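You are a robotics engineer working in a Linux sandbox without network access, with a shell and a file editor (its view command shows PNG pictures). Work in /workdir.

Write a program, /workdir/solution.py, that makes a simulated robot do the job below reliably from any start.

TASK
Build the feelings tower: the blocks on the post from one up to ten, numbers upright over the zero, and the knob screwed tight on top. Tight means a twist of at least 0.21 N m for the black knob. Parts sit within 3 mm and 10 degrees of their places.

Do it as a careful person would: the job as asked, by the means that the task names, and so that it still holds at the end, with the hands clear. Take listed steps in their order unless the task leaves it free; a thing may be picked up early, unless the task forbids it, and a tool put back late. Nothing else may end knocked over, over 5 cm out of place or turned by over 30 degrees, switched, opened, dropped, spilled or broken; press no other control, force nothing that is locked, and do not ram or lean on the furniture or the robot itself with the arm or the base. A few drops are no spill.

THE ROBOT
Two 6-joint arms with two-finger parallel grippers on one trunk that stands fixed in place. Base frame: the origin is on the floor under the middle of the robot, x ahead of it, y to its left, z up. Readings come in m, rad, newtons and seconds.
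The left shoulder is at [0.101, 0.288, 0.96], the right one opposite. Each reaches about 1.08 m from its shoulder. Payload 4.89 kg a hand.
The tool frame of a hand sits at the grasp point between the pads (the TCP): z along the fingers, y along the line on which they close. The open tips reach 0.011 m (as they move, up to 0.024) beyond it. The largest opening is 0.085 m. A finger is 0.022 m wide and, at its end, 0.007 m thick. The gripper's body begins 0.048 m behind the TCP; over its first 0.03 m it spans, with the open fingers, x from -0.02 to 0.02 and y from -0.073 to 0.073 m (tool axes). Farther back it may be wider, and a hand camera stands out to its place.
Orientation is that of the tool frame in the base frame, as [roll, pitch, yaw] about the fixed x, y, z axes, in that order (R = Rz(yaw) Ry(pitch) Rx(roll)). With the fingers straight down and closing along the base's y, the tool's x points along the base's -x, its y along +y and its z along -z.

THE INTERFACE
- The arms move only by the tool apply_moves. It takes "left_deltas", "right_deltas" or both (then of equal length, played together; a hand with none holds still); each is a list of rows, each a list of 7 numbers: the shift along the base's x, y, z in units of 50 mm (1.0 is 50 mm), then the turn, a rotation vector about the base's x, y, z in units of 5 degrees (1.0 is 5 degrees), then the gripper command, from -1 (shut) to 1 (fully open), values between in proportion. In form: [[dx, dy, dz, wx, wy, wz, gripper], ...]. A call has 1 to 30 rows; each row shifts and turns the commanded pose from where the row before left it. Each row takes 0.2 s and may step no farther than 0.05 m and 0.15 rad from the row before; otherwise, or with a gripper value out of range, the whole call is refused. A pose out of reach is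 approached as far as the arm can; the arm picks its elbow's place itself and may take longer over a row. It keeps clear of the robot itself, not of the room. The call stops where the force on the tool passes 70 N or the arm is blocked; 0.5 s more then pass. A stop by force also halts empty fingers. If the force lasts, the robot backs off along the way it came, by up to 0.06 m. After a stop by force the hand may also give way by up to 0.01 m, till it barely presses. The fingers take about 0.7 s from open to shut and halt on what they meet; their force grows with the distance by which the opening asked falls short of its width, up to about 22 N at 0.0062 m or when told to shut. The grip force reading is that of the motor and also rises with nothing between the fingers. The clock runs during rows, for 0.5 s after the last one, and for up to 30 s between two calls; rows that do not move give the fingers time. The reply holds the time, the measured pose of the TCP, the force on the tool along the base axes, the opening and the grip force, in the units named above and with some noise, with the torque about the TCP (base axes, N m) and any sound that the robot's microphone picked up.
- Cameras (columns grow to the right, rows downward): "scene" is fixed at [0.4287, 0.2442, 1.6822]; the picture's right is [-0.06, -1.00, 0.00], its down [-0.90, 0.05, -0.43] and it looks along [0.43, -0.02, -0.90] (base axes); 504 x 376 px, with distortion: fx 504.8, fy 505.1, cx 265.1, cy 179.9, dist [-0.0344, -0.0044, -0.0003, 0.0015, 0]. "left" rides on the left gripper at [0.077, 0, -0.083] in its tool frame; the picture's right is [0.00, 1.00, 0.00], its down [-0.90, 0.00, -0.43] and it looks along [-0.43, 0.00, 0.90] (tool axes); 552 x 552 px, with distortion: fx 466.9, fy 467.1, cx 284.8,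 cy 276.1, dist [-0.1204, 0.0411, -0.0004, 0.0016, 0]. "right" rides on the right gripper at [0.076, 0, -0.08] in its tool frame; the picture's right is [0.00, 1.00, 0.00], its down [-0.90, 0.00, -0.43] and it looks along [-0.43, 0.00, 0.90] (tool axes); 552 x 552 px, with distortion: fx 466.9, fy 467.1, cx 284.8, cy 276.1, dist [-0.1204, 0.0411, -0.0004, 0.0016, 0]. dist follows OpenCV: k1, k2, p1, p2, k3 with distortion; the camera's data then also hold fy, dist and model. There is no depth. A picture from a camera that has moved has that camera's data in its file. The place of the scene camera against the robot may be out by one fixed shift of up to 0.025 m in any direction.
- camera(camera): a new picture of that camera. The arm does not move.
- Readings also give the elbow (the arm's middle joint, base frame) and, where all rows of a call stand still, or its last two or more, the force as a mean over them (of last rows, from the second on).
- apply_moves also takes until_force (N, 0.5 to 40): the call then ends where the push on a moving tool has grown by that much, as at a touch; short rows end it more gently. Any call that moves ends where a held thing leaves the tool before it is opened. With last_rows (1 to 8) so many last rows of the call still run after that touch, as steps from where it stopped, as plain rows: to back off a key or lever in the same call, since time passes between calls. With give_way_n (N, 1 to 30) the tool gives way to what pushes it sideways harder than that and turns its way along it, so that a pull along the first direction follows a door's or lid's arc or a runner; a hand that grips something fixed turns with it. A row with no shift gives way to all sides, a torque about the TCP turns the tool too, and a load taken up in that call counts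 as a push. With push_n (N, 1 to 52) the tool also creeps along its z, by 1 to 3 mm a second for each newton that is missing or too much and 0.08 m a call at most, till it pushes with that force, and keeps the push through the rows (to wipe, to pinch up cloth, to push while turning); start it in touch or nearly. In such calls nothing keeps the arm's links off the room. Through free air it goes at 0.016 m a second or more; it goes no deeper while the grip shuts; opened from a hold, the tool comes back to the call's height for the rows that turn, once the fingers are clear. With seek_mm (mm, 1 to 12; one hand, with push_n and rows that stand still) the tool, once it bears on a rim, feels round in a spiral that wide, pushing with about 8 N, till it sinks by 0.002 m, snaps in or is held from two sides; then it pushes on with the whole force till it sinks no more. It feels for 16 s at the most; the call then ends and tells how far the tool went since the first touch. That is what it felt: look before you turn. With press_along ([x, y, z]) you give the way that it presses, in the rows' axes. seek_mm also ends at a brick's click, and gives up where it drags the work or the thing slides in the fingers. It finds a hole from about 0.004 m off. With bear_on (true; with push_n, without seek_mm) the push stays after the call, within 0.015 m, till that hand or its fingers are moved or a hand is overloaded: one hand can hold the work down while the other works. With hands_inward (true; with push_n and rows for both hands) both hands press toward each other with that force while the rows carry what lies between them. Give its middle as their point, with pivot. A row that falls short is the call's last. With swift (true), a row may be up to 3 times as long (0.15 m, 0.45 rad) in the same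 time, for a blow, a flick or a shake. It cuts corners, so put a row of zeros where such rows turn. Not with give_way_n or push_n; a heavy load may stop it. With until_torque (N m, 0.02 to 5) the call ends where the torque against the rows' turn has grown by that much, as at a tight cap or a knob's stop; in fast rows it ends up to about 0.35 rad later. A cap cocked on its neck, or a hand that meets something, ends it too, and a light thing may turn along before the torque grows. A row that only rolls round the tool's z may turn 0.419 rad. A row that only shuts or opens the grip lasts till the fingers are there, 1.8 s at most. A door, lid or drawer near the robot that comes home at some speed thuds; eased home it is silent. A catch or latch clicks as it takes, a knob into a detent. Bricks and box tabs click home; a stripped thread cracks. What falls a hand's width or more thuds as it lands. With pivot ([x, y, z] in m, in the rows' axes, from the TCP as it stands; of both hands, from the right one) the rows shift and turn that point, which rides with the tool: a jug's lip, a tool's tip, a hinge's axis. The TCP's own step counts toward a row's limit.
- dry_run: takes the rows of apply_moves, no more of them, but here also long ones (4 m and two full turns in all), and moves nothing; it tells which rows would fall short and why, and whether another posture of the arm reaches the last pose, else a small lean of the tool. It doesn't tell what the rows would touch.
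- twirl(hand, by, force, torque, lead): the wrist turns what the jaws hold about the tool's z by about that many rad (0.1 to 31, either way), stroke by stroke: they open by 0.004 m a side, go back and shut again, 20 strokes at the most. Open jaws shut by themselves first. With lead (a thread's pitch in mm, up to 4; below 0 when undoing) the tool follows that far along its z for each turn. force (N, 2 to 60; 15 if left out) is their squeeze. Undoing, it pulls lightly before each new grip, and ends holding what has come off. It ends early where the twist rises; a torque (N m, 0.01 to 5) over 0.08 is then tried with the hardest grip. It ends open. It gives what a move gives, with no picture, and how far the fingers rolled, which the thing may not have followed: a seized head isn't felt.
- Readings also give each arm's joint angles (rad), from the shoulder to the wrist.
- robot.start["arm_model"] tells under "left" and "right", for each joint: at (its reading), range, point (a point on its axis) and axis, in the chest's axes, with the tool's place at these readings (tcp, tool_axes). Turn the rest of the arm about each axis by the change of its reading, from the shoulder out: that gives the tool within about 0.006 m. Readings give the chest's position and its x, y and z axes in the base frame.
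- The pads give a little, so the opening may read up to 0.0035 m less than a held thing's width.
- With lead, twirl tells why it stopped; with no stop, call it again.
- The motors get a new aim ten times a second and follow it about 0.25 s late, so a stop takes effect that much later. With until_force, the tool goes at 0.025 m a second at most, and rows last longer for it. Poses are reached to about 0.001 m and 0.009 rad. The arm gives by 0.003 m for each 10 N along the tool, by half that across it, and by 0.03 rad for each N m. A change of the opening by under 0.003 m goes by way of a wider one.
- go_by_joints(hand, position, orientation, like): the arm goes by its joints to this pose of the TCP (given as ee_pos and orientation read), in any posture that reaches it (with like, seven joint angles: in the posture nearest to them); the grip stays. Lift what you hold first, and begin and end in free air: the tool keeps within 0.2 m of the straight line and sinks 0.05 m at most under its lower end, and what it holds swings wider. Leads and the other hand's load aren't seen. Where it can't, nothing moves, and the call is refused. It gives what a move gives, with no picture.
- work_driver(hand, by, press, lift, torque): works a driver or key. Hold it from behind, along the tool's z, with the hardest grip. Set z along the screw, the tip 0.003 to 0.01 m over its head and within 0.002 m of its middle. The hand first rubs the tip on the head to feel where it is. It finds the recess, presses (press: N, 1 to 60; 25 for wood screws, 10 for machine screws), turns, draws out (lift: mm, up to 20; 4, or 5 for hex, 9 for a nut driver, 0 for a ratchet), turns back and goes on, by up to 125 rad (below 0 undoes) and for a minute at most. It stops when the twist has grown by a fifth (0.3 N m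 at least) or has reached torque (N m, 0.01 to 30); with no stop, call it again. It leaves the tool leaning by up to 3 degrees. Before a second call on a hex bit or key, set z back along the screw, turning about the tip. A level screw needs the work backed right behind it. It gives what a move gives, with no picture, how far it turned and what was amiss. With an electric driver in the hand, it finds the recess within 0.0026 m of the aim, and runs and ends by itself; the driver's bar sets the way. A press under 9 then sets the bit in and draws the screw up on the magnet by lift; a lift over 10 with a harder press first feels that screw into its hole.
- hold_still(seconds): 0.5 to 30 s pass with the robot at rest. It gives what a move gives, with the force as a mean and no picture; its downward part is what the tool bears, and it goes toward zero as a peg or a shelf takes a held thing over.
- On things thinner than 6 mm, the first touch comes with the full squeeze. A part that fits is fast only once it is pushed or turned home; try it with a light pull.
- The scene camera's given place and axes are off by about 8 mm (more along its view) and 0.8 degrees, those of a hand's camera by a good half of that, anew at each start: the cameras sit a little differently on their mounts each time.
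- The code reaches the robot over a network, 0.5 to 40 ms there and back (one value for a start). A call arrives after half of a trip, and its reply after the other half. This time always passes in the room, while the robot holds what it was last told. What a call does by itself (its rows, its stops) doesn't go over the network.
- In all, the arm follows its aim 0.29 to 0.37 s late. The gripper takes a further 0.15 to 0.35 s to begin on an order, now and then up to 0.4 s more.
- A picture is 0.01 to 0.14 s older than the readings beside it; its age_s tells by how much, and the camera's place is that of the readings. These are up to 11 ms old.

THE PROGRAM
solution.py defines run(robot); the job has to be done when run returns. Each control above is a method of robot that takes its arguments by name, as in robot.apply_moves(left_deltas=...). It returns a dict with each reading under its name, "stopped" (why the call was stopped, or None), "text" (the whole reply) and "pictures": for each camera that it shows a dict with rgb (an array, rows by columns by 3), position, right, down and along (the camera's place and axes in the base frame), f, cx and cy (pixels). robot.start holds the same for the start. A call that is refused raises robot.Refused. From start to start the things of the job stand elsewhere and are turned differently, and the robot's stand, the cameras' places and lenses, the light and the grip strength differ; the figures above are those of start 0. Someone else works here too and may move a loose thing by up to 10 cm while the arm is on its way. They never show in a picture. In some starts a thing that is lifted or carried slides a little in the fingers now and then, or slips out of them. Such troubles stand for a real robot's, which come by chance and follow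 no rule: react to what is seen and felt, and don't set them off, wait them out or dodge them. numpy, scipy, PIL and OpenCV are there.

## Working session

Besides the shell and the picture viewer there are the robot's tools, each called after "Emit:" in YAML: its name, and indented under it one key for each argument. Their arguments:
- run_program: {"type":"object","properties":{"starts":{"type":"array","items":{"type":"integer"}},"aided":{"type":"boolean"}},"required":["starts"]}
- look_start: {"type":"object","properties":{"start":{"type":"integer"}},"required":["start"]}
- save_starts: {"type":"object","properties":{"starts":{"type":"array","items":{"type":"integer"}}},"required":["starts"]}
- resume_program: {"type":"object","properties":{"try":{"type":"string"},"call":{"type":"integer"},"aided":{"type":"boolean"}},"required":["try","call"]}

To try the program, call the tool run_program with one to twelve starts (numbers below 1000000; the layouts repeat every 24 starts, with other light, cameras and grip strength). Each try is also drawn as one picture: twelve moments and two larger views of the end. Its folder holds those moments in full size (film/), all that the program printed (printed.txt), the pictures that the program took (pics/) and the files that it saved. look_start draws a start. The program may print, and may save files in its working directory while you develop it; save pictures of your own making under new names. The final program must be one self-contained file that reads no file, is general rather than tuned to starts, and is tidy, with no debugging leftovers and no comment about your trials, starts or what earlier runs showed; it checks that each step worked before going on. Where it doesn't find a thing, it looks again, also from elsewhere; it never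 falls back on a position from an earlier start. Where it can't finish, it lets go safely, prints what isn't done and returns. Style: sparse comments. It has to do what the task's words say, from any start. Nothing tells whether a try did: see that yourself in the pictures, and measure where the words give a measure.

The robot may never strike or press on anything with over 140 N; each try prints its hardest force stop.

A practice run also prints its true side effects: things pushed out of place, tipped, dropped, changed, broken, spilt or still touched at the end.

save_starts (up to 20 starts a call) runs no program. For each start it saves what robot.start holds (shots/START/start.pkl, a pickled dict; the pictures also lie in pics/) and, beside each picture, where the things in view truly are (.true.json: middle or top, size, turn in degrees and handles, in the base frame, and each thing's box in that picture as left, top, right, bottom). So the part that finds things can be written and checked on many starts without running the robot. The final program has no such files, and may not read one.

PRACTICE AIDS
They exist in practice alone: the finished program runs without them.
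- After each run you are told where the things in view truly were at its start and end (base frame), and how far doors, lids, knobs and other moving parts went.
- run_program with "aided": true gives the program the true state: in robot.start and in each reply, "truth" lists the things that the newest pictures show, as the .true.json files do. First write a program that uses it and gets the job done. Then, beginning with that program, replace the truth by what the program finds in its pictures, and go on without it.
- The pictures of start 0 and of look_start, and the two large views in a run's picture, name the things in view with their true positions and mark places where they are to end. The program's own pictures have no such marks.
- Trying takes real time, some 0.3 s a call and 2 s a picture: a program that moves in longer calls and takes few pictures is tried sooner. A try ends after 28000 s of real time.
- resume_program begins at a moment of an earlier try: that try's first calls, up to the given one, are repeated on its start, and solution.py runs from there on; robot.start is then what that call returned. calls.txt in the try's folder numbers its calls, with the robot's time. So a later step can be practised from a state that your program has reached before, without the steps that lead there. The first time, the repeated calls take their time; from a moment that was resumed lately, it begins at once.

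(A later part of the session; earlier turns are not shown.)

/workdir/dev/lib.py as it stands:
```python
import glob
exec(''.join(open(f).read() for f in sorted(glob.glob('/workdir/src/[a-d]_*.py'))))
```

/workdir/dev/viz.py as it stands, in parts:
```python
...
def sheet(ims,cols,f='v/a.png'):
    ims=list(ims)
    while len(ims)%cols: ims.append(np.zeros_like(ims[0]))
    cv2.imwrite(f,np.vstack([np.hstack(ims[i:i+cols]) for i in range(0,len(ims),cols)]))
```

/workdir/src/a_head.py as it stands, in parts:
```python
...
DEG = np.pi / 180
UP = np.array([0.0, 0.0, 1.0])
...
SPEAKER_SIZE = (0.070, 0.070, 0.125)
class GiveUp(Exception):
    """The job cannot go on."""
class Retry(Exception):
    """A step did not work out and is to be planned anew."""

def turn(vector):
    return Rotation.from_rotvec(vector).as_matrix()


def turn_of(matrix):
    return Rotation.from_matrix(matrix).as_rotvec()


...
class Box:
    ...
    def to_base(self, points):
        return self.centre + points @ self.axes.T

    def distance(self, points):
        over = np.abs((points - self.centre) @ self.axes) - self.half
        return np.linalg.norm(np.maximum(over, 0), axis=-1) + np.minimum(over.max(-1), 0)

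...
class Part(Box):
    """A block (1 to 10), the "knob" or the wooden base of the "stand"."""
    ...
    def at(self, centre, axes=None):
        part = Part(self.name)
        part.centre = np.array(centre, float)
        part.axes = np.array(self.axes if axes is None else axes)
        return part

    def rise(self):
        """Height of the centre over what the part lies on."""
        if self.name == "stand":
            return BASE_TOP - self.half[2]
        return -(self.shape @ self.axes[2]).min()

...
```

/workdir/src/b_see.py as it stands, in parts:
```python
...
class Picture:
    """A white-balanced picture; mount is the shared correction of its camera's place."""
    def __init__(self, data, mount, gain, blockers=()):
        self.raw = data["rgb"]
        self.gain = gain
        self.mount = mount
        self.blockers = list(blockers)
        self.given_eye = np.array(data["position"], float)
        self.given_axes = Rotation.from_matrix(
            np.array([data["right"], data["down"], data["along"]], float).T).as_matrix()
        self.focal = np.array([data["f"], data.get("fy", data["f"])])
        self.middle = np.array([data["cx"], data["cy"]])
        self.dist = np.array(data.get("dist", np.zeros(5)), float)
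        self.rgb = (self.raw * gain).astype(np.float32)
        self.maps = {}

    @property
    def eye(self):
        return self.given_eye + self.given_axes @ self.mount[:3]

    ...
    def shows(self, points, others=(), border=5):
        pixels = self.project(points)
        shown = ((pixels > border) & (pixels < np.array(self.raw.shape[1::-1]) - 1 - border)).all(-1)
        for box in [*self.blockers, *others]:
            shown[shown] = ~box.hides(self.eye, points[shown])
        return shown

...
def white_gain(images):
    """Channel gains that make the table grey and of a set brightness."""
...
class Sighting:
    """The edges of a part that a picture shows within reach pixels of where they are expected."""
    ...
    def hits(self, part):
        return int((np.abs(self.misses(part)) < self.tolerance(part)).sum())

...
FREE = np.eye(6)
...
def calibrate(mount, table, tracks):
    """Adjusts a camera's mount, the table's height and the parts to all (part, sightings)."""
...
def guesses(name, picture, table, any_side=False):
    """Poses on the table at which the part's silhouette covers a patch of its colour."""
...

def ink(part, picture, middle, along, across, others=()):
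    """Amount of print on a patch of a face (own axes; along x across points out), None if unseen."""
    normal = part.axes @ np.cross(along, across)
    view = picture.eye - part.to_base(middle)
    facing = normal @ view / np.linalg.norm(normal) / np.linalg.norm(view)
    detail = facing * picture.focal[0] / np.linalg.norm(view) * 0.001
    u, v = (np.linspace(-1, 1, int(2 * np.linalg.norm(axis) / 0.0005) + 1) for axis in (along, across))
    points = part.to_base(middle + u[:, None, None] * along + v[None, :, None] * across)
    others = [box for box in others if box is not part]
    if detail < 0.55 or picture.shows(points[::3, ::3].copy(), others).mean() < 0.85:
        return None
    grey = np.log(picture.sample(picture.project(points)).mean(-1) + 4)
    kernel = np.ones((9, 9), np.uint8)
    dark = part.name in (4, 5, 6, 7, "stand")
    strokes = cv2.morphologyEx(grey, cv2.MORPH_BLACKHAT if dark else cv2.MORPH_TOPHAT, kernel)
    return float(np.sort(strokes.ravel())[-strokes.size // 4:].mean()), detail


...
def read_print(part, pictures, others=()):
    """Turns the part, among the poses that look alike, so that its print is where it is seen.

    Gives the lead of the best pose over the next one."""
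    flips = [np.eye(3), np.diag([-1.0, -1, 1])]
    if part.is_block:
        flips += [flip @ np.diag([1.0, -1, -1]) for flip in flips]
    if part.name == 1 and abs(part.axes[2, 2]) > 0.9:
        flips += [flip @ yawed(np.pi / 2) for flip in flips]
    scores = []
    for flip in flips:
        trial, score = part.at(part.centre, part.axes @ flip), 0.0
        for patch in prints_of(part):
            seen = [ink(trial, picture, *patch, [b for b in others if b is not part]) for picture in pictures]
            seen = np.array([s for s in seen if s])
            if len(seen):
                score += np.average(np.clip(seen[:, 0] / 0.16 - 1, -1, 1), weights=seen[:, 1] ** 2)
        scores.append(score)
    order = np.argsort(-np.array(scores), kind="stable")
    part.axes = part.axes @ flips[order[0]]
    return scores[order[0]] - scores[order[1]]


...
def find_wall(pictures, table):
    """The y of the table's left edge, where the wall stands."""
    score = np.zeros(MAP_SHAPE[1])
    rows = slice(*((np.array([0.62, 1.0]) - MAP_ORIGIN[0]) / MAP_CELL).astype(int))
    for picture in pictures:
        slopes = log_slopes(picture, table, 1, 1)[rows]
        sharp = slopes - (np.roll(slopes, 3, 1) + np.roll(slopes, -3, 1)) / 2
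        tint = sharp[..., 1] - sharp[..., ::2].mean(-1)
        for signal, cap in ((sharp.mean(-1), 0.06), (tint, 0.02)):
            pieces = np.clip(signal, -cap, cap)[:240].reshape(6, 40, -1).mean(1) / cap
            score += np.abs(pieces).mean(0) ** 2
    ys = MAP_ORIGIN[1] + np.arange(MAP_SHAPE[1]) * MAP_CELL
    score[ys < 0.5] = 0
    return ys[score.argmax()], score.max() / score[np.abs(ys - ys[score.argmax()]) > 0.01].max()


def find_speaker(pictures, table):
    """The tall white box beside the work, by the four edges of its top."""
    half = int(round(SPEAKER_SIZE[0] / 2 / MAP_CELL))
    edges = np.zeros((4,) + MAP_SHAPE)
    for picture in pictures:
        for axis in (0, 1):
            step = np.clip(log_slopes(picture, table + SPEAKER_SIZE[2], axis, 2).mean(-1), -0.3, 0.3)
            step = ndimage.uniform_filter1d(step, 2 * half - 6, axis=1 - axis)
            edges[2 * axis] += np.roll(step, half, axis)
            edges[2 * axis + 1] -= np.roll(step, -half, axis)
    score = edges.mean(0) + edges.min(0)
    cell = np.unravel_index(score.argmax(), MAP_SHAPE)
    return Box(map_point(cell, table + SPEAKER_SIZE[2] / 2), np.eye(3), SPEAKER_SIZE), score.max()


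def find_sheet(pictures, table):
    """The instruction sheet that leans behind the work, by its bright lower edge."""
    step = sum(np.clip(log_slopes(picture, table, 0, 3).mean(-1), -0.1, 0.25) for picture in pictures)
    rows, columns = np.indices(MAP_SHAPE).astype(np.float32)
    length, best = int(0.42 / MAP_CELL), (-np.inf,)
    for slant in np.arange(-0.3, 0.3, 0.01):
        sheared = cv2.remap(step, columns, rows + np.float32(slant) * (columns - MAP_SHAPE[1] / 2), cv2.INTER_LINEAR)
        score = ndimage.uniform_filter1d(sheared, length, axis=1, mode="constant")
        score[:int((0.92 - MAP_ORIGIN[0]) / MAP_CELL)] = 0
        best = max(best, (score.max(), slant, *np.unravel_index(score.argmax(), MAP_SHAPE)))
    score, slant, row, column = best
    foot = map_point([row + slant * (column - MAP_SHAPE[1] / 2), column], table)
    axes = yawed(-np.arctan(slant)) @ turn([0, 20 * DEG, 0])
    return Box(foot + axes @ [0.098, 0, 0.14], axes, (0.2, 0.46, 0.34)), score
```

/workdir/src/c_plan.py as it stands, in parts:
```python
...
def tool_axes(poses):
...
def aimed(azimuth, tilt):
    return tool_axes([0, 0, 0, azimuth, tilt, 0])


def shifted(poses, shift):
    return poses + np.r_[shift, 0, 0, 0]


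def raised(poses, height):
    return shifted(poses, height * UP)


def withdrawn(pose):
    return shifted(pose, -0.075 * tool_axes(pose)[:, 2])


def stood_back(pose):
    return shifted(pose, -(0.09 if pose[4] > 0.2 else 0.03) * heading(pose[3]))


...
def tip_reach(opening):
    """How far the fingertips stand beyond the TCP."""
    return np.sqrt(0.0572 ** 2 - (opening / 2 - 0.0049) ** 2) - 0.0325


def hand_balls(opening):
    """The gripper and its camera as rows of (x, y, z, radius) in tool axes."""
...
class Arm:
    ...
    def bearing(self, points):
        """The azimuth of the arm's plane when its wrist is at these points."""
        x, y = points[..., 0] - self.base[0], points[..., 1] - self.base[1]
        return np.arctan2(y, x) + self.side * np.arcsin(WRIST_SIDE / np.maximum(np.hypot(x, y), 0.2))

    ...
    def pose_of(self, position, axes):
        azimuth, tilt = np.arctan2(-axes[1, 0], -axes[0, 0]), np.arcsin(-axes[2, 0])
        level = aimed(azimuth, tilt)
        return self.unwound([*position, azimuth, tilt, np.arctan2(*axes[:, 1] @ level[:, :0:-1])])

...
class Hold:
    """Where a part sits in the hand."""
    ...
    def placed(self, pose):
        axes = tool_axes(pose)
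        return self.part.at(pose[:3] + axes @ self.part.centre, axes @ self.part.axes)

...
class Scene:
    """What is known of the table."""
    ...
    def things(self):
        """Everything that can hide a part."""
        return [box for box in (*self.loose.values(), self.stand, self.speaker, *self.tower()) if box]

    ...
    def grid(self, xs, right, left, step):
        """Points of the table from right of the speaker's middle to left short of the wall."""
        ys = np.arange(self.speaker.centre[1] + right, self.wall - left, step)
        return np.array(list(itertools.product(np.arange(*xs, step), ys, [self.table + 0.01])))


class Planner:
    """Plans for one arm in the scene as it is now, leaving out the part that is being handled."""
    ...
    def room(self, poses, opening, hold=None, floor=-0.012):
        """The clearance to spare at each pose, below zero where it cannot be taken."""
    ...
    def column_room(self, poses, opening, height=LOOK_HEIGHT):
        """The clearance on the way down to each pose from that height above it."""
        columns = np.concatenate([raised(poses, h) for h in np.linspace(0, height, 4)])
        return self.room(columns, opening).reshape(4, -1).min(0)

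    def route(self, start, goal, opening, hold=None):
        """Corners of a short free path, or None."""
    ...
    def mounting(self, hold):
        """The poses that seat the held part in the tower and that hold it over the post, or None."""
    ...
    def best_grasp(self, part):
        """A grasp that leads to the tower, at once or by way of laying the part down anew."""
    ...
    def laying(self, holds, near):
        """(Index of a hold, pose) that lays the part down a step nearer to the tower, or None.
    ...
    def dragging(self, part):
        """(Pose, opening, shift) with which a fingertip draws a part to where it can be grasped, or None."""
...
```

View /workdir/v/a.png

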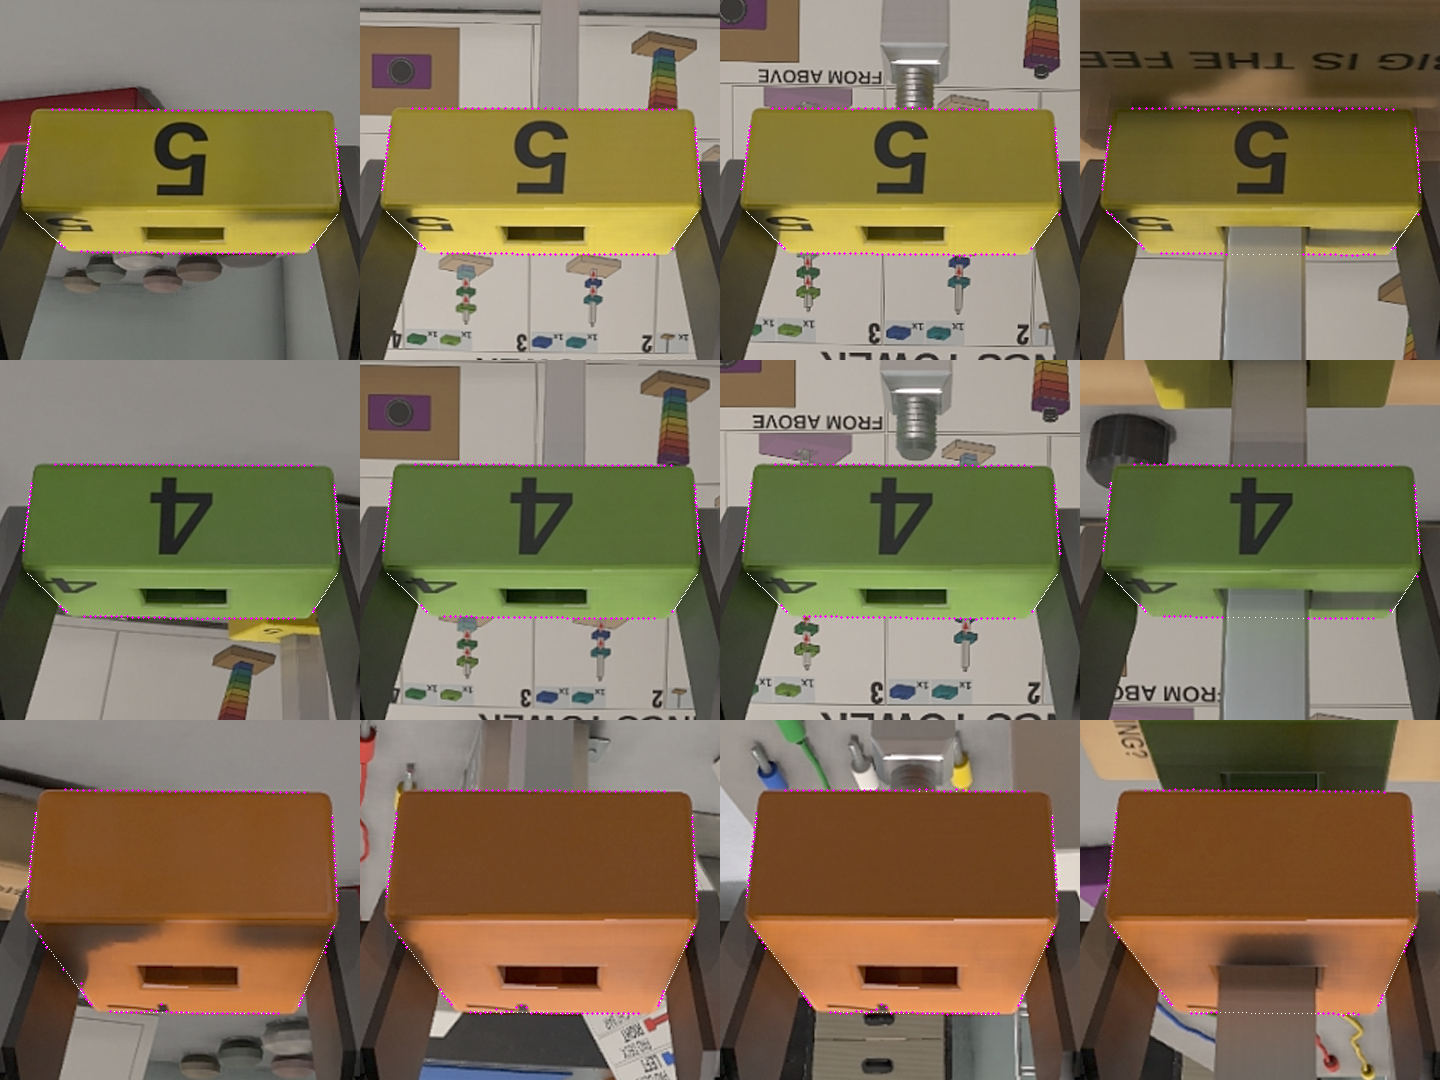

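```bash
cd /workdir; cat > src/d_hand.py <<'E'


# ---------------------------------------------------------------- moving

class Hand:
    """One arm of the robot. Every move starts from the measured pose, so errors do not add up."""

    def __init__(self, robot, name):
        self.robot, self.name = robot, name
        self.arm = Arm(robot.start, name)
        self.reply = robot.start
        self.opening = WIDEST
        self.hold = None

    def read(self, key):
        return np.array(self.reply[f"{self.name}_{key}"])

    @property
    def pose(self):
        return self.arm.pose_of(self.read("ee_pos"), Rotation.from_euler("xyz", self.read("orientation")).as_matrix())

    @property
    def width(self):
        return float(self.read("grip_width"))

    def balls(self):
        centres, radii, _ = self.arm.balls(self.pose[None], hand_balls(self.width))
        return centres[0, radii > 0.01], radii[radii > 0.01]

    def fingers(self):
        pose, axes = self.pose, tool_axes(self.pose)
        return [Box(pose[:3] + axes @ [0, side * (self.width / 2 + 0.016), tip_reach(self.width) - 0.048],
                    axes, (0.03, 0.032, 0.1)) for side in (-1, 1)]

    def row(self, start=None, end=None):
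        grip = np.clip(2 * self.opening / WIDEST - 1, -1, 1)
        if start is None:
            return [0.0] * 6 + [float(grip)]
        twist = turn_of(tool_axes(end) @ tool_axes(start).T)
        return np.r_[(end - start)[:3] / 0.05, twist / (5 * DEG), grip].tolist()

    def play(self, rows, **options):
        """Runs the rows; tells whether they ran to their end."""
        for first in range(0, len(rows), 30):
            self.reply = self.robot.apply_moves(**{f"{self.name}_deltas": rows[first:first + 30]}, **options)
            if self.hold and self.width < self.hold.width - 0.008:
                raise Slipped(self.hold.part)
            if self.reply["stopped"]:
                return False
        return True

    def move(self, *corners, step=0.04, **options):
        rows, here = [], self.pose
        for corner in corners:
            change = corner - here
            count = int(max(np.linalg.norm(change[:3]) / step, np.abs(change[3:]).sum() / 0.135)) + 1
            path = here + np.linspace(0, 1, count + 1)[:, None] * change
            rows += [self.row(*pair) for pair in zip(path, path[1:])] + [self.row()]
            here = corner
        return self.play(rows, **options)

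    def feel(self, goal, force):
        """Moves slowly till the goal or a touch; tells whether it touched."""
        return not self.move(goal, step=0.01, until_force=force)

    def settle(self, goal, tolerance=0.0006):
        for _ in range(3):
            if np.linalg.norm((goal - self.pose) * [1, 1, 0.5, 0.04, 0.04, 0.04]) > tolerance:
                self.move(goal)

    def grip(self, opening):
        self.opening = opening
        self.play([self.row()])

    def force(self):
        self.play([self.row()] * 3)
        return self.read("mean force")
E
cat > src/e_job.py <<'E'


# ---------------------------------------------------------------- the job

BLOCKS = range(1, 11)
RIGHT_REST = np.array([0.48, -0.33, 1.1, 0, 0, 0])
SURVEY = np.array([(0.70, 0.35, 1.08, 0, 0, 0), (0.80, 0.34, 1.03, 90, 0, 0), (0.80, 0.03, 1.03, 90, 0, 0),
                   (0.74, 0.00, 1.07, 0, 0, 0), (0.68, 0.17, 1.00, 0, 25, 0),
                   (0.80, 0.20, 1.03, -90, 10, 0)]) * [1, 1, 1, DEG, DEG, DEG]
THREAD_LEAD_MM, TIGHT_TORQUE = 1.25, 0.34


class Job:
    def __init__(self, robot):
        self.robot = robot
        self.hand, self.helper = Hand(robot, "left"), Hand(robot, "right")
        self.scene = Scene()
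        self.mount, self.gain = np.zeros(6), np.ones(3)
        self.tracks = {}
        self.pictures = {}
        self.doubted = set()
        self.last_seen = {}
        self.tight = False

    def planner(self, without=None):
        return Planner(self.scene, self.hand.arm, without, self.helper.balls())

    def travel(self, goal, opening=None):
        """Takes the left hand to the goal by a free path."""
        hand = self.hand
        if opening is not None:
            hand.opening = opening
        for _ in range(3):
            path = self.planner().route(hand.pose, goal, hand.hold.width if hand.hold else hand.opening, hand.hold)
            if path is None:
                raise Retry("there is no free path")
            if hand.move(*path, step=0.03 if hand.hold else 0.04) and np.linalg.norm(hand.pose[:3] - goal[:3]) < 0.01:
                return
        raise Retry("the hand did not get there")

    # ------------------------------------------------------------ looking

    def snap(self):
        hand = self.hand
        data = self.robot.camera(camera=hand.name)["pictures"][hand.name]
        held = [hand.hold.placed(hand.pose)] if hand.hold else []
        return Picture(data, self.mount, self.gain, hand.fingers() + held)

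    def look(self):
        """Takes a picture and notes which of the lying parts are no longer where they were."""
        picture = self.snap()
        for name, part in list(self.scene.loose.items()):
            sighting = Sighting(part, picture, 4, self.scene.things())
            if sighting.in_view > 0.7 and sighting.expected > 20 and len(sighting.points) < 0.25 * sighting.expected:
                self.doubted.add(name)
        for name in list(self.doubted - {"knob", "stand"}):
            self.detect(name, [picture])
        return picture

    def known(self, name):
        return self.scene.stand if name == "stand" else self.scene.loose.get(name)

    def note(self, part, pictures):
        """Takes a part's new place into the scene."""
        if part.name == "stand":
            self.scene.stand = part
        else:
            self.scene.loose[part.name] = part
        self.last_seen[part.name] = part.centre
        self.pictures[part.name] = list(pictures)
        self.doubted.discard(part.name)
        self.tracks.pop(part.name, None)

    def others(self, name):
        """What may hide the part."""
        tower = self.scene.tower() if name == "stand" and name in self.doubted else []
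        return [box for box in self.scene.things()[:-len(tower) or None] if box is not self.known(name)]

    def on_table(self, part):
        scene, (x, y, _) = self.scene, part.centre
        fixed = [box for box in (scene.sheet, scene.speaker, None if part.name == "stand" else scene.stand) if box]
        return x > 0.58 and y < (scene.wall or 1) and all(box.distance(part.centre) > 0.004 for box in fixed)

    def detect(self, name, pictures, any_side=False):
        """Looks for the part on the table in these pictures; notes and returns it if it is found."""
        others, tried, best = self.others(name), [], (0.0, None)
        for picture in pictures:
            for part in guesses(name, picture, self.scene.table, any_side):
                if not self.on_table(part) or any(np.linalg.norm(part.centre - at) < 0.004 for at in tried):
                    continue
                share, sightings = fit(part, pictures, others=others)
                tried += [part.centre] * (share > 0.6)
                views = sum(sighting.in_view for sighting in sightings)
                if share > (0.58 if name == "knob" else 0.66) and views > (1.3 if name == "knob" else 0.55):
                    best = max(best, (share + 0.05 * min(views, 3), part), key=lambda option: option[0])
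        if best[1]:
            self.note(best[1], pictures)
        return best[1]

    def survey(self):
        """Looks the table over, calibrates the hand's camera on the blocks and finds the room."""
        scene = self.scene
        self.helper.move(RIGHT_REST)
        pictures = []
        for pose in SURVEY:
            self.hand.move(pose, pose)
            pictures.append(self.snap())
        self.gain = white_gain([picture.raw for picture in pictures])
        for picture in pictures:
            picture.balance(self.gain)
        tracks = [track for track in (track_of(name, pictures, scene.table) for name in (*BLOCKS, "stand")) if track]
        if len(tracks) < 4:
            raise GiveUp("too few of the tower's parts are in sight")
        scene.table = calibrate(self.mount, scene.table, tracks)
        for picture in pictures:
            picture.maps.clear()
        scene.wall, scene.sheet = find_wall(pictures, scene.table), find_sheet(pictures, scene.table)
        scene.speaker = find_speaker(pictures, scene.table)
        for part, _ in tracks:
            self.note(part, pictures)
        for reach in (3, 2):
            for part, _ in tracks:
                sightings = [Sighting(part, picture, reach, scene.things()) for picture in pictures]
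                self.tracks[part.name] = [s for s in sightings if s.in_view > 0.3 and s.hits(part) > 0.5 * s.expected]
            self.recalibrate()
        for name in ("stand", *BLOCKS, "knob"):
            if not self.known(name) and not self.detect(name, pictures):
                self.doubted.add(name)
        self.locate("stand")

    def recalibrate(self):
        tracks = [(self.known(name), sightings) for name, sightings in self.tracks.items()]
        self.scene.table = calibrate(self.mount, self.scene.table, tracks)

    def view(self, points, weights, pictures):
        """Moves to a new view of the points and takes a picture; None if there is no such view."""
        hand = self.hand
        earlier = [picture.eye for picture in pictures]
        planner = self.planner()
        planner.random = np.random.default_rng(int(10 * self.robot_time()))
        pose = planner.view(hand.pose, points, weights, hand.hold.width if hand.hold else WIDEST, hand.hold, earlier)
        if pose is None:
            return None
        self.travel(pose, None if hand.hold else WIDEST)
        return self.look()

    def robot_time(self):
        return self.hand.reply["time_s"]

    def search(self, name):
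        """Looks from view to view, outward from where the part was last seen, till it is found."""
        scene = self.scene
        cells = scene.grid((0.6, 1.1), -0.15, 0.005, 0.025)
        cells = cells[(scene.sheet.distance(cells) > 0.01) & (scene.speaker.distance(cells) > 0.01)]
        apart = np.linalg.norm(cells[:, :2] - self.last_seen.get(name, cells.mean(0))[:2], axis=1)
        weights, pictures = np.exp(-apart / 0.08), []
        for _ in range(14):
            picture = self.view(cells, weights, pictures)
            if picture is None:
                break
            pictures.append(picture)
            weights[picture.shows(cells, scene.things(), 30)] *= 0.2
            if self.detect(name, pictures[-3:], any_side=True) or self.detect(name, pictures[-1:], any_side=True):
                return
        raise GiveUp(f"{Part(name)} is nowhere to be seen")

    def locate(self, name):
        """The part as it lies, with the side that carries its print made sure of."""
        if name in self.doubted:
            self.search(name)
        for _ in range(4):
            part, pictures = self.known(name), self.pictures[name]
            if name == "knob" or not pictures or read_print(part, pictures, self.scene.things()) > 0.45:
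                break
            picture = self.view(part.to_base(part.shape), np.ones(len(part.shape)), pictures)
            if picture and not self.confirm(name, picture):
                raise Retry(f"{part} is not where it was")
        return self.known(name)

    def confirm(self, name, picture):
        """Measures the part anew near its known place; tells whether it was there."""
        old = self.known(name)
        for reaches in ((6, 3, 2), (16, 8, 4, 2)):
            part = old.at(old.centre)
            share, sightings = fit(part, [picture], reaches=reaches, others=self.others(name))
            if share > (0.4 if name == "knob" else 0.6) and sightings[0].in_view > 0.3:
                break
        else:
            self.doubted.add(name)
            return False
        if np.abs(part.to_base(part.shape) - old.to_base(old.shape)).max() > 0.002 and name != "knob":
            self.note(part, [picture])
        elif name in self.tracks and part.is_block:
            self.tracks[name] += sightings
            self.pictures[name].append(picture)
            self.recalibrate()
        else:
            self.note(part, self.pictures[name][-6:] + [picture])
        return True

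    def inspect(self):
        """Measures how the held part sits in the fingers; returns the picture."""
        hand = self.hand
        picture = self.look()
        pose, blockers, picture.blockers = hand.pose, picture.blockers, []
        axes, expected = tool_axes(pose), hand.hold.placed(pose)
        freedom = np.c_[FREE[:, :3], np.r_[0, 0, 0, axes[:, 1]]]
        enough = 0.62 if expected.is_block else 0.4
        if not expected.is_block:
            freedom = freedom[:, :3]
        best = (0.0, expected)
        for pitch, reaches in ((0, (14, 7, 3, 3)), (0, (40, 20, 10, 5, 3)), (0.4, (30, 15, 7, 3)), (-0.4, (30, 15, 7, 3))):
            if best[0] < enough and (expected.is_block or not pitch):
                part = expected.at(expected.centre, turn(pitch * axes[:, 1]) @ expected.axes)
                best = max(best, (fit(part, [picture], freedom, reaches)[0], part), key=lambda option: option[0])
        picture.blockers = blockers
        if best[0] > enough - 0.2:
            hand.hold = Hold(best[1], pose[:3], axes)
            picture.blockers[-1] = best[1]
        return picture

    # ------------------------------------------------------------ handling

    def pick(self, name):
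        """Takes the part in a grasp that leads to the tower, or brings it nearer to one."""
        hand, part = self.hand, self.locate(name)
        grasp = self.planner(name).best_grasp(part)
        if grasp is None:
            return self.drag(part)
        pose, hold = grasp
        before = part.at(part.centre)
        self.travel(raised(pose, LOOK_HEIGHT), hold.opening)
        picture = self.look()
        if self.known(name) is part and not self.confirm(name, picture):
            self.detect(name, [picture])
        if name in self.doubted:
            raise Retry(f"{part} is not where it was")
        part = self.locate(name)
        turned = turn_of(part.axes @ before.axes.T) if part.is_block else np.zeros(3)
        if np.linalg.norm(part.centre - before.centre) > 0.004 or np.linalg.norm(turned) > 6 * DEG:
            raise Retry(f"{part} lies otherwise than thought")
        if np.linalg.norm(hand.pose[:3] - pose[:3]) > 1.2 * LOOK_HEIGHT:
            self.travel(raised(pose, LOOK_HEIGHT), hold.opening)
        pose = self.planner(name).grasp(part, pose[3] + turned[2], pose[4])
        hand.move(raised(pose, 0.028))
        if hand.feel(pose, 6) and hand.pose[2] > pose[2] + 0.004:
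            hand.move(raised(pose, LOOK_HEIGHT))
            self.doubted.update(self.scene.loose)
            self.look()
            self.doubted.intersection_update({name})
            raise Retry(f"a finger came down on something beside {part}")
        hand.settle(pose, 0.0012)
        hand.grip(0.0)
        if not -0.005 < hand.width - hold.width < 0.004:
            hand.grip(hold.opening)
            hand.move(raised(pose, LOOK_HEIGHT))
            self.doubted.add(name)
            raise Retry(f"the fingers did not close on {part}")
        self.tracks.pop(name, None)
        grasped = hand.pose
        hand.hold = Hold(self.scene.loose.pop(name), grasped[:3], tool_axes(grasped))
        hand.move(raised(pose, LOOK_HEIGHT), step=0.03)

    def drag(self, part):
        """Draws a part out of a corner with one fingertip."""
        hand = self.hand
        plan = self.planner(part.name).dragging(part)
        if plan is None:
            if len(self.pictures[part.name]) > 8:
                raise GiveUp(f"{part} lies where the hand cannot get at it")
        else:
            pose, opening, shift = plan
            self.travel(raised(pose, 0.025), opening)
            hand.settle(raised(pose, 0.025))
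            if hand.feel(raised(pose, -0.005), 3) or hand.pose[2] < pose[2]:
                pressed = raised(hand.pose, -0.001)
                hand.move(shifted(pressed, shift), step=0.006)
                part.centre = part.centre + shift
            hand.move(raised(hand.pose, 0.025))
        picture = self.view(part.to_base(part.shape), np.ones(len(part.shape)), [])
        if not (picture and self.detect(part.name, [picture])):
            self.doubted.add(part.name)

    def let_go(self, then):
        """Opens the fingers and takes them away; returns the part as it was left."""
        hand = self.hand
        hold, hand.hold = hand.hold, None
        part = hold.placed(hand.pose)
        hand.grip(hold.opening)
        hand.move(then(hand.pose))
        return part

    def lay_down(self):
        hand = self.hand
        for _ in range(3):
            self.inspect()
            hold = hand.hold
            plan = self.planner().laying([hold], self.last_seen[hold.part.name])
            if plan is None:
                raise GiveUp(f"there is no place to lay {hold.part} down")
            pose = plan[1]
            self.travel(raised(pose, 0.03))
            hand.feel(raised(pose, -0.001), 4)
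            if hand.pose[2] < pose[2] + 0.008:
                break
            hand.move(raised(pose, LOOK_HEIGHT))
        part = self.let_go(lambda here: raised(here, LOOK_HEIGHT))
        lowest = np.abs(part.axes[2]).argmax()
        up = part.axes[:, lowest] * np.sign(part.axes[2, lowest])
        part.axes = turn(np.cross(up, UP)) @ part.axes
        part.centre[2] = self.scene.table + part.rise()
        self.note(part, [])

    def line_up(self):
        """Brings the held part over the post; returns the pose that seats it, or None."""
        hand = self.hand
        for _ in range(3):
            poses = self.planner().mounting(hand.hold)
            if poses is None:
                return None
            self.travel(stood_back(poses[1]))
            if self.confirm("stand", self.inspect()):
                break
            self.locate("stand")
        for _ in range(3):
            poses = self.planner().mounting(hand.hold)
            if poses is None:
                return None
            if np.linalg.norm(hand.pose[:3] - poses[1][:3]) < 0.004:
                hand.settle(poses[1])
                return poses[0]
            hand.move(poses[1], step=0.03)
            self.inspect()
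        return None

    def thread(self, name):
        """Carries the held block down the post to its seat and lets it go there."""
        hand, scene = self.hand, self.scene
        goal = self.line_up()
        if goal is None:
            return self.lay_down()
        over = hand.pose
        on_post = max(goal[2], over[2] - 0.034)
        for attempt in range(3):
            hand.feel(np.r_[goal[:2], on_post - 0.001, goal[3:]], 7)
            if hand.pose[2] < on_post + 0.008:
                break
            hand.move(over)
            goal = self.line_up() if attempt < 2 else None
            if goal is None:
                return self.lay_down()
        for attempt in range(6):
            if hand.pose[2] < goal[2] + 0.002:
                break
            if attempt:
                self.inspect()
                gap = hand.hold.placed(hand.pose).centre[2] - scene.seat(name).centre[2]
                goal[2] = hand.pose[2] - gap
                if gap < 0.002:
                    break
            goal[:2] = hand.pose[:2] + np.clip(0.0004 * hand.force()[:2], -0.002, 0.002)
            hand.feel(raised(goal, -0.001), 8 + 2 * attempt)
        self.let_go(withdrawn)
        self.last_seen[name] = scene.stand.centre
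        if not self.seated(name, self.look()):
            self.doubted.add(name)
            raise Retry(f"block {name} is not at its seat")

    def seated(self, name, picture):
        """Whether the picture shows the part at its place in the tower; counts a block as stacked."""
        scene = self.scene
        seat, part = scene.seat(name), scene.seat(name)
        others = [box for box in scene.things() if getattr(box, "name", None) != name]
        share, sightings = fit(part, [picture], FREE[:, [2, 5]] if part.is_block else FREE[:, [2]], (8, 4, 3), others[:0])
        there = share > 0.4 and sightings[0].in_view > 0.4 and abs(part.centre[2] - seat.centre[2]) < 0.003
        if there and part.is_block:
            scene.stacked = max(scene.stacked, name)
        return there

    def screw(self):
        """Sets the held knob on the stud and turns it tight while the right hand holds the stand."""
        hand = self.hand
        goal = self.line_up()
        if goal is None:
            return self.lay_down()
        hand.feel(goal, 3)
        hold, hand.hold = hand.hold, None
        self.last_seen["knob"] = self.scene.stand.centre
        self.twirl(4 * np.pi)
        self.hold_stand()
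        for _ in range(5):
            if "torque asked for" in self.twirl(5 * np.pi):
                self.tight = True
                break
        self.release_stand()
        hand.move(raised(hand.pose, 0.03))

    def twirl(self, angle):
        hand = self.hand
        hand.reply = self.robot.twirl(hand=hand.name, by=angle, force=15, torque=TIGHT_TORQUE, lead=THREAD_LEAD_MM)
        hand.opening = hand.width
        return hand.reply["stopped"] or ""

    def helper_planner(self):
        return Planner(self.scene, self.helper.arm, None, self.hand.balls())

    def hold_stand(self):
        helper, stand, planner = self.helper, self.scene.stand, self.helper_planner()
        spots = stand.to_base(np.array([(x, y, stand.half[2]) for x in (-0.046, -0.023, 0, 0.023, 0.046)
                                        for y in (-0.033, 0, 0.033)]))
        poses = np.array([(*spot - aimed(azimuth, tilt) @ [0.011, 0, tip_reach(0)], azimuth, tilt, 0)
                          for spot in spots for tilt in np.array([35, 42, 50]) * DEG
                          for azimuth in helper.arm.bearing(spot) + np.arange(-40, 41, 10) * DEG])
        rooms = planner.column_room(raised(poses, 0.015), 0.0, 0.02) - 0.005 * poses[:, 4]
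        pose = poses[rooms.argmax()]
        path = rooms.max() > -0.005 and planner.route(helper.pose, raised(pose, 0.02), 0.0)
        if not path:
            raise GiveUp("the right hand cannot reach the stand to hold it")
        helper.opening = 0.0
        helper.move(*path)
        helper.feel(raised(pose, -0.004), 4)
        helper.play([helper.row()] * 8, push_n=20, press_along=[0, 0, -1], bear_on=True)

    def release_stand(self):
        helper = self.helper
        if np.linalg.norm(helper.pose[:3] - RIGHT_REST[:3]) > 0.05:
            helper.move(raised(helper.pose, 0.025))
            helper.move(*self.helper_planner().route(helper.pose, RIGHT_REST, 0.0) or [withdrawn(helper.pose)])

    def done(self, name):
        return self.tight if name == "knob" else self.scene.stacked >= name

    def add(self, name):
        """Puts one part into the tower, planning anew whenever something goes amiss."""
        hand = self.hand
        for _ in range(16):
            try:
                if not hand.hold:
                    self.pick(name)
                if hand.hold:
                    self.screw() if name == "knob" else self.thread(name)
            except Slipped:
                print(f"{Part(name)} slipped from the fingers")
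                self.last_seen[name] = hand.hold.placed(hand.pose).centre
                self.doubted.add(name)
                hand.hold = None
            except Retry as reason:
                print(f"Trying again: {reason}")
            if self.done(name):
                return
        raise GiveUp(f"{Part(name)} could not be put on")

    def build(self):
        self.survey()
        for name in (*BLOCKS, "knob"):
            self.add(name)


def run(robot):
    job = Job(robot)
    try:
        job.build()
        print("The tower is built and the knob is tight.")
    except (GiveUp, robot.Refused) as reason:
        print(f"Stopped: {reason}.")
E
python - <<'E'
s=open('/workdir/src/a_head.py').read()
s=s.replace('''def turn(vector):''','''class Slipped(Exception):
    """The held part has left the fingers."""


def turn(vector):''')
open('/workdir/src/a_head.py','w').write(s)
s=open('/workdir/src/b_see.py').read()
s=s.replace('''        self.gain = gain
''','').replace('''        self.rgb = (self.raw * gain).astype(np.float32)
        self.maps = {}
''','''        self.balance(gain)

    def balance(self, gain):
        self.rgb = (self.raw * gain).astype(np.float32)
        self.maps = {}
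''')
s=s.replace("    return ys[score.argmax()], score.max() / score[np.abs(ys - ys[score.argmax()]) > 0.01].max()","    return ys[score.argmax()]")
s=s.replace("np.eye(3), SPEAKER_SIZE), score.max()","np.eye(3), SPEAKER_SIZE)").replace("axes, (0.2, 0.46, 0.34)), score","axes, (0.2, 0.46, 0.34))").replace("    score, slant, row, column = best","    _, slant, row, column = best")
s=s.replace('''def ink(part''','''def track_of(name, pictures, table):
    """The part and its sightings in the pictures of a camera that is not yet calibrated, or None."""
    found = []
    for picture in pictures:
        for part in guesses(name, picture, table):
            share, sightings = fit(part, [picture])
            if share > 0.6 and sightings[0].in_view > 0.6:
                found.append((share, part, picture))
    if not found:
        return None
    groups = [[b for b in found if np.linalg.norm(a[1].centre - b[1].centre) < 0.025] for a in found]
    group = max(groups, key=lambda members: sum(member[0] ** 3 for member in members))
    best = max(group, key=lambda member: member[0])[1]
    fits = [fit(best.at(part.centre), [picture]) for _, part, picture in group]
    return best, [sighting for share, sightings in fits if share > 0.6 for sighting in sightings]


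def ink(part''')
s=s.replace('''    order = np.argsort(-np.array(scores), kind="stable")
''','''    scores[0] += 0.05
    order = np.argsort(-np.array(scores))
''')
open('/workdir/src/b_see.py','w').write(s)
E
cat > dev/dbg.py <<'E'


# ---- development wrapper: records every call and prints a trace
import pickle, time, traceback, functools
TRACE = []
def say(*a):
    line = '%6.1f ' % CLOCK[0] + ' '.join(str(x) for x in a)
    TRACE.append(line)
CLOCK = [0.0]
def fmt(x):
    if isinstance(x, Part): return '%s%s yaw %.0f up %.2f' % (x.name, (x.centre * 1e3).round(1).tolist(), x.yaw / DEG, x.axes[2, 2])
    if isinstance(x, np.ndarray) and x.shape == (6,): return '(%s|%s)' % (' '.join('%.1f' % v for v in x[:3] * 1e3), ' '.join('%.1f' % v for v in x[3:] / DEG))
    if isinstance(x, Picture): return 'pic%d' % x.number
    if isinstance(x, Hold): return 'hold%s' % (x.part.centre * 1e3).round(1).tolist()
    if isinstance(x, (tuple, list)): return '[' + ' '.join(fmt(y) for y in x[:6]) + ']'
    if isinstance(x, np.ndarray): return str(x.round(3).tolist()) if x.size < 7 else 'array'
    if isinstance(x, float): return '%.4g' % x
    return 'fn' if callable(x) else str(x)
DEPTH = [0]
def traced(cls, name, after=None, before=False):
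    f = getattr(cls, name)
    @functools.wraps(f)
    def g(self, *a, **k):
        if before: say(' ' * DEPTH[0] + '> ' + name, *map(fmt, a))
        DEPTH[0] += 1; t0 = time.process_time()
        try: r = f(self, *a, **k)
        finally: DEPTH[0] -= 1
        if not before: say(' ' * DEPTH[0] + name, *map(fmt, a), '->', fmt(r), after(self, *a) if after else '', '' if time.process_time() - t0 < 2 else 'cpu%.0f' % (time.process_time() - t0))
        return r
    setattr(cls, name, g)
for n in ('pick', 'drag', 'lay_down', 'thread', 'screw', 'search', 'hold_stand', 'survey'):
    traced(Job, n, before=True)
traced(Job, 'detect'); traced(Job, 'seated'); traced(Job, 'twirl', lambda j, *a: fmt(j.hand.pose) + ' rolled %s' % j.hand.reply.get('fingers rolled'))
traced(Job, 'confirm', lambda j, n, p: fmt(j.known(n)) + ' share %.2f' % LASTFIT[0])
traced(Job, 'inspect', lambda j: fmt(j.hand.hold) + ' ' + fmt(j.hand.hold.placed(j.hand.pose)) + ' share %.2f' % LASTFIT[0])
traced(Hand, 'feel', lambda h, *a: fmt(h.pose) + ' F %s' % h.read('force').tolist()); traced(Hand, 'force'); traced(Hand, 'grip', lambda h, *a: h.width)
traced(Planner, 'best_grasp'); traced(Planner, 'dragging'); traced(Planner, 'route')
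LASTFIT = [0.0]
_fit = fit
def fit(*a, **k):
    r = _fit(*a, **k); LASTFIT[0] = r[0]; return r
_read = read_print
def read_print(part, *a):
    r = _read(part, *a); say(' ' * DEPTH[0] + 'print', fmt(part), 'lead %.2f' % r); return r
_init = Picture.__init__
def _numbered(self, data, *a, **k):
    _init(self, data, *a, **k); self.number = data.get('number', -1)
Picture.__init__ = _numbered
class Recorder:
    def __init__(self, robot):
        self.robot, self.start, self.Refused = robot, robot.start, robot.Refused
        self.log = [('start', {}, self.slim(robot.start))]
    def slim(self, o):
        o = dict(o)
        if o.get('pictures'): o['pictures'] = {c: {k: v for k, v in p.items() if k != 'rgb'} for c, p in o['pictures'].items()}
        return o
    def __getattr__(self, name):
        def call(**k):
            o = getattr(self.robot, name)(**k)
            for p in (o.get('pictures') or {}).values(): p['number'] = len(self.log)
            self.log.append((name, k, self.slim(o))); CLOCK[0] = o.get('time_s', CLOCK[0])
            odd = [x for x in o if not x.startswith(('left_', 'right_', 'chest', 'stopped', 'stops so')) and x not in ('text', 'time_s', 'pictures', 'truth', 'fingers rolled', 'strokes')]
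            if odd: say('!! call', len(self.log) - 1, [(x, o[x]) for x in odd])
            if o.get('stopped') and 'as much as was asked' not in o['stopped']: say('!! call', len(self.log) - 1, o['stopped'])
            return o
        return call
_job_init = Job.__init__
JOBS = []
def _keep(self, robot):
    _job_init(self, robot); JOBS.append(self)
Job.__init__ = _keep
_run, _print = run, print
def print(*a):
    say('PRINT', *a); _print('%.0f' % CLOCK[0], *a)
def run(robot, save=True):
    r = Recorder(robot); t0 = time.process_time()
    try: _run(r)
    except Exception:
        say(traceback.format_exc()); _print(traceback.format_exc()[-500:])
        if not save: raise
    finally:
        s = JOBS[-1].scene
        say('room', s.wall, s.speaker and s.speaker.centre.round(3), s.sheet and s.sheet.to_base(np.array([-.098, 0, -.14])).round(3), 'table', s.table, (JOBS[-1].mount * 1e3).round(1))
        _print('calls', len(r.log), 'cpu %.0f' % (time.process_time() - t0), 'odd', sum('!!' in x for x in TRACE))
        if save:
            pickle.dump(r.log, open('log.pkl', 'wb')); open('trace.txt', 'w').write('\n'.join(TRACE) + '\n')
E
cat > mk.sh <<'E'
#!/bin/bash
cd /workdir; if [ "$1" = final ]; then cat src/*.py > solution.py; else cat src/*.py dev/dbg.py "$@" > solution.py; fi; python -m pyflakes solution.py 2>/dev/null; python -c "import ast;ast.parse(open('solution.py').read())"
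E
chmod +x mk.sh; sed -i 's/\[a-d\]_/[a-z]_/' dev/lib.py; ./mk.sh; df -h /workdir | tail -1; cat runs/006_start4/calls.txt | head -8
```

```text
/dev/vda        252G  1.7G   80G   3% /
1 2.1 s apply_moves
2 2.1 s camera
3 3.8 s apply_moves
4 3.9 s camera
5 7.7 s apply_moves
6 7.8 s camera
7 10.2 s apply_moves
8 10.3 s camera
```

Emit:
run_program:
  starts: [13,16]

```text
start 13: the program ran to its end; ended at 604 s after 370 calls; force stops 0; side effects: none; picture: runs/007_start13/film.png
truly, at the start (base frame, m): tower stand middle [0.85, 0.287, 0.839], turned -67.0 degrees; number one block middle [0.737, 0.154, 0.739], turned 72.0 degrees; number two block middle [0.671, 0.175, 0.739], turned 1.0 degrees; number three block middle [0.801, 0.422, 0.739], turned 22.0 degrees; number four block middle [0.829, 0.161, 0.739], turned -169.0 degrees; number five block middle [0.72, 0.483, 0.739], turned -33.0 degrees; number six block middle [0.916, 0.125, 0.739], turned -135.0 degrees; number seven block middle [0.669, 0.397, 0.739], turned -140.0 degrees; number eight block middle [0.754, 0.073, 0.739], turned -180.0 degrees; number nine block middle [0.698, 0.248, 0.739], turned -39.0 degrees; number ten block middle [0.64, 0.112, 0.739], turned 4.0 degrees; black knob middle [0.79, 0.502, 0.741], turned -63.0 degrees; blue plug middle [0.646, -0.078, 0.737], turned 0.0 degrees; green plug middle [0.68, -0.002, 0.737], turned 0.0 degrees; white plug middle [0.714, -0.078, 0.737], turned 0.0 degrees; red plug middle [0.748, -0.002, 0.737], turned 0.0 degrees
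truly, at the end (base frame, m): tower stand middle [0.85, 0.287, 0.839], turned -67.0 degrees; number one block middle [0.85, 0.286, 0.767], turned -67.0 degrees; number two block middle [0.851, 0.287, 0.785], turned -68.0 degrees; number three block middle [0.851, 0.287, 0.803], turned -68.0 degrees; number four block middle [0.85, 0.287, 0.821], turned -68.0 degrees; number five block middle [0.851, 0.287, 0.838], turned -67.0 degrees; number six block middle [0.85, 0.287, 0.856], turned -67.0 degrees; number seven block middle [0.85, 0.287, 0.874], turned -67.0 degrees; number eight block middle [0.85, 0.287, 0.892], turned -67.0 degrees; number nine block middle [0.698, 0.248, 0.739], turned -39.0 degrees; black knob middle [0.79, 0.502, 0.741], turned -63.0 degrees; green plug middle [0.68, -0.002, 0.737], turned 0.0 degrees; red plug middle [0.748, -0.002, 0.737], turned 0.0 degrees; blue plug middle [0.646, -0.078, 0.737], turned 0.0 degrees; white plug middle [0.714, -0.078, 0.737], turned 0.0 degrees; yellow plug middle [0.782, -0.078, 0.737], turned 0.0 degrees
507 Trying again: block 9 lies otherwise than thought
510 Trying again: block 9 is not where it was
516 Trying again: block 9 is not where it was
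524 Trying again: block 9 is not where it was
528 Trying again: block 9 is not where it was
534 Trying again: block 9 is not where it was
539 Trying again: block 9 is not where it was
548 Trying again: block 9 is not where it was
554 Trying again: block 9 is not where it was
562 Trying again: block 9 is not where it was
567 Trying again: block 9 is not where it was
576 Trying again: block 9 is not where it was
582 Trying again: block 9 is not where it was
590 Trying again: block 9 is not where it was
599 Trying again: block 9 is not where it was
604 Trying again: block 9 is not where it was
604 Stopped: block 9 could not be put on.
calls 371 cpu 56 odd 370

start 16: the program ran to its end; ended at 519 s after 296 calls; force stops 0; side effects: none; picture: runs/007_start16/film.png
truly, at the start (base frame, m): tower stand middle [0.81, 0.302, 0.839], turned -90.0 degrees; number one block middle [0.917, 0.46, 0.739], turned -80.0 degrees; number two block middle [0.709, 0.45, 0.739], turned -172.0 degrees; number three block middle [0.788, 0.429, 0.739], turned 63.0 degrees; number four block middle [0.931, 0.385, 0.739], turned 131.0 degrees; number five block middle [0.761, 0.153, 0.739], turned -76.0 degrees; number six block middle [0.858, 0.156, 0.739], turned 78.0 degrees; number seven block middle [0.636, 0.44, 0.739], turned -15.0 degrees; number eight block middle [0.705, 0.298, 0.739], turned 158.0 degrees; number nine block middle [0.684, 0.576, 0.739], turned 172.0 degrees; number ten block middle [0.661, 0.134, 0.739], turned -96.0 degrees; black knob middle [0.833, 0.559, 0.741], turned 17.0 degrees; door lever middle [0.439, 0.766, 1.021], turned to -0.0 degrees (shut 0.0, open 40.0); door middle [0.15, 0.766, 0.999], turned to 0.0 degrees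 (shut 0.0, open 100.0); blue plug middle [0.646, -0.028, 0.737], turned 0.0 degrees; green plug middle [0.68, 0.048, 0.737], turned 0.0 degrees
truly, at the end (base frame, m): tower stand middle [0.809, 0.302, 0.839], turned -90.0 degrees; number one block middle [0.809, 0.302, 0.767], turned -90.0 degrees; number two block middle [0.809, 0.302, 0.785], turned -91.0 degrees; number three block middle [0.81, 0.302, 0.803], turned -90.0 degrees; number four block middle [0.81, 0.301, 0.821], turned -90.0 degrees; number five block middle [0.809, 0.301, 0.838], turned -90.0 degrees; number six block middle [0.81, 0.301, 0.856], turned -90.0 degrees; number seven block middle [0.809, 0.302, 0.874], turned -90.0 degrees; number eight block middle [0.81, 0.301, 0.892], turned -90.0 degrees; number nine block middle [0.81, 0.301, 0.91], turned -90.0 degrees; number ten block middle [0.661, 0.134, 0.739], turned -96.0 degrees; black knob middle [0.833, 0.559, 0.741], turned 17.0 degrees; green plug middle [0.68, 0.048, 0.737], turned 0.0 degrees; red plug middle [0.748, 0.048, 0.737], turned 0.0 degrees; blue plug middle [0.646, -0.028, 0.737], turned 0.0 degrees; white plug middle [0.714, -0.028, 0.737], turned 0.0 degrees
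truly, parts that move: door lever turns from 0 (shut) to 40 (open) degrees: -0 at the start, -0 to 33.6 on the way, -0 at the end; door turns from 0 (shut) to 100 (open) degrees: 0 at the start, 0 to 0 on the way, 0 at the end
112 Trying again: a finger came down on something beside block 2
258 Trying again: the fingers did not close on block 6
376 Trying again: a finger came down on something beside block 9
410 Trying again: block 10 lies otherwise than thought
412 Trying again: block 10 is not where it was
421 Trying again: block 10 is not where it was
431 Trying again: block 10 is not where it was
442 Trying again: block 10 is not where it was
449 Trying again: block 10 is not where it was
455 Trying again: block 10 is not where it was
462 Trying again: block 10 is not where it was
468 Trying again: block 10 is not where it was
478 Trying again: block 10 is not where it was
486 Trying again: block 10 is not where it was
494 Trying again: block 10 is not where it was
504 Trying again: block 10 is not where it was
512 Trying again: block 10 lies otherwise than thought
513 Trying again: block 10 is not where it was
519 Trying again: block 10 is not where it was
519 Stopped: block 10 could not be put on.
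calls 297 cpu 55 odd 299
```

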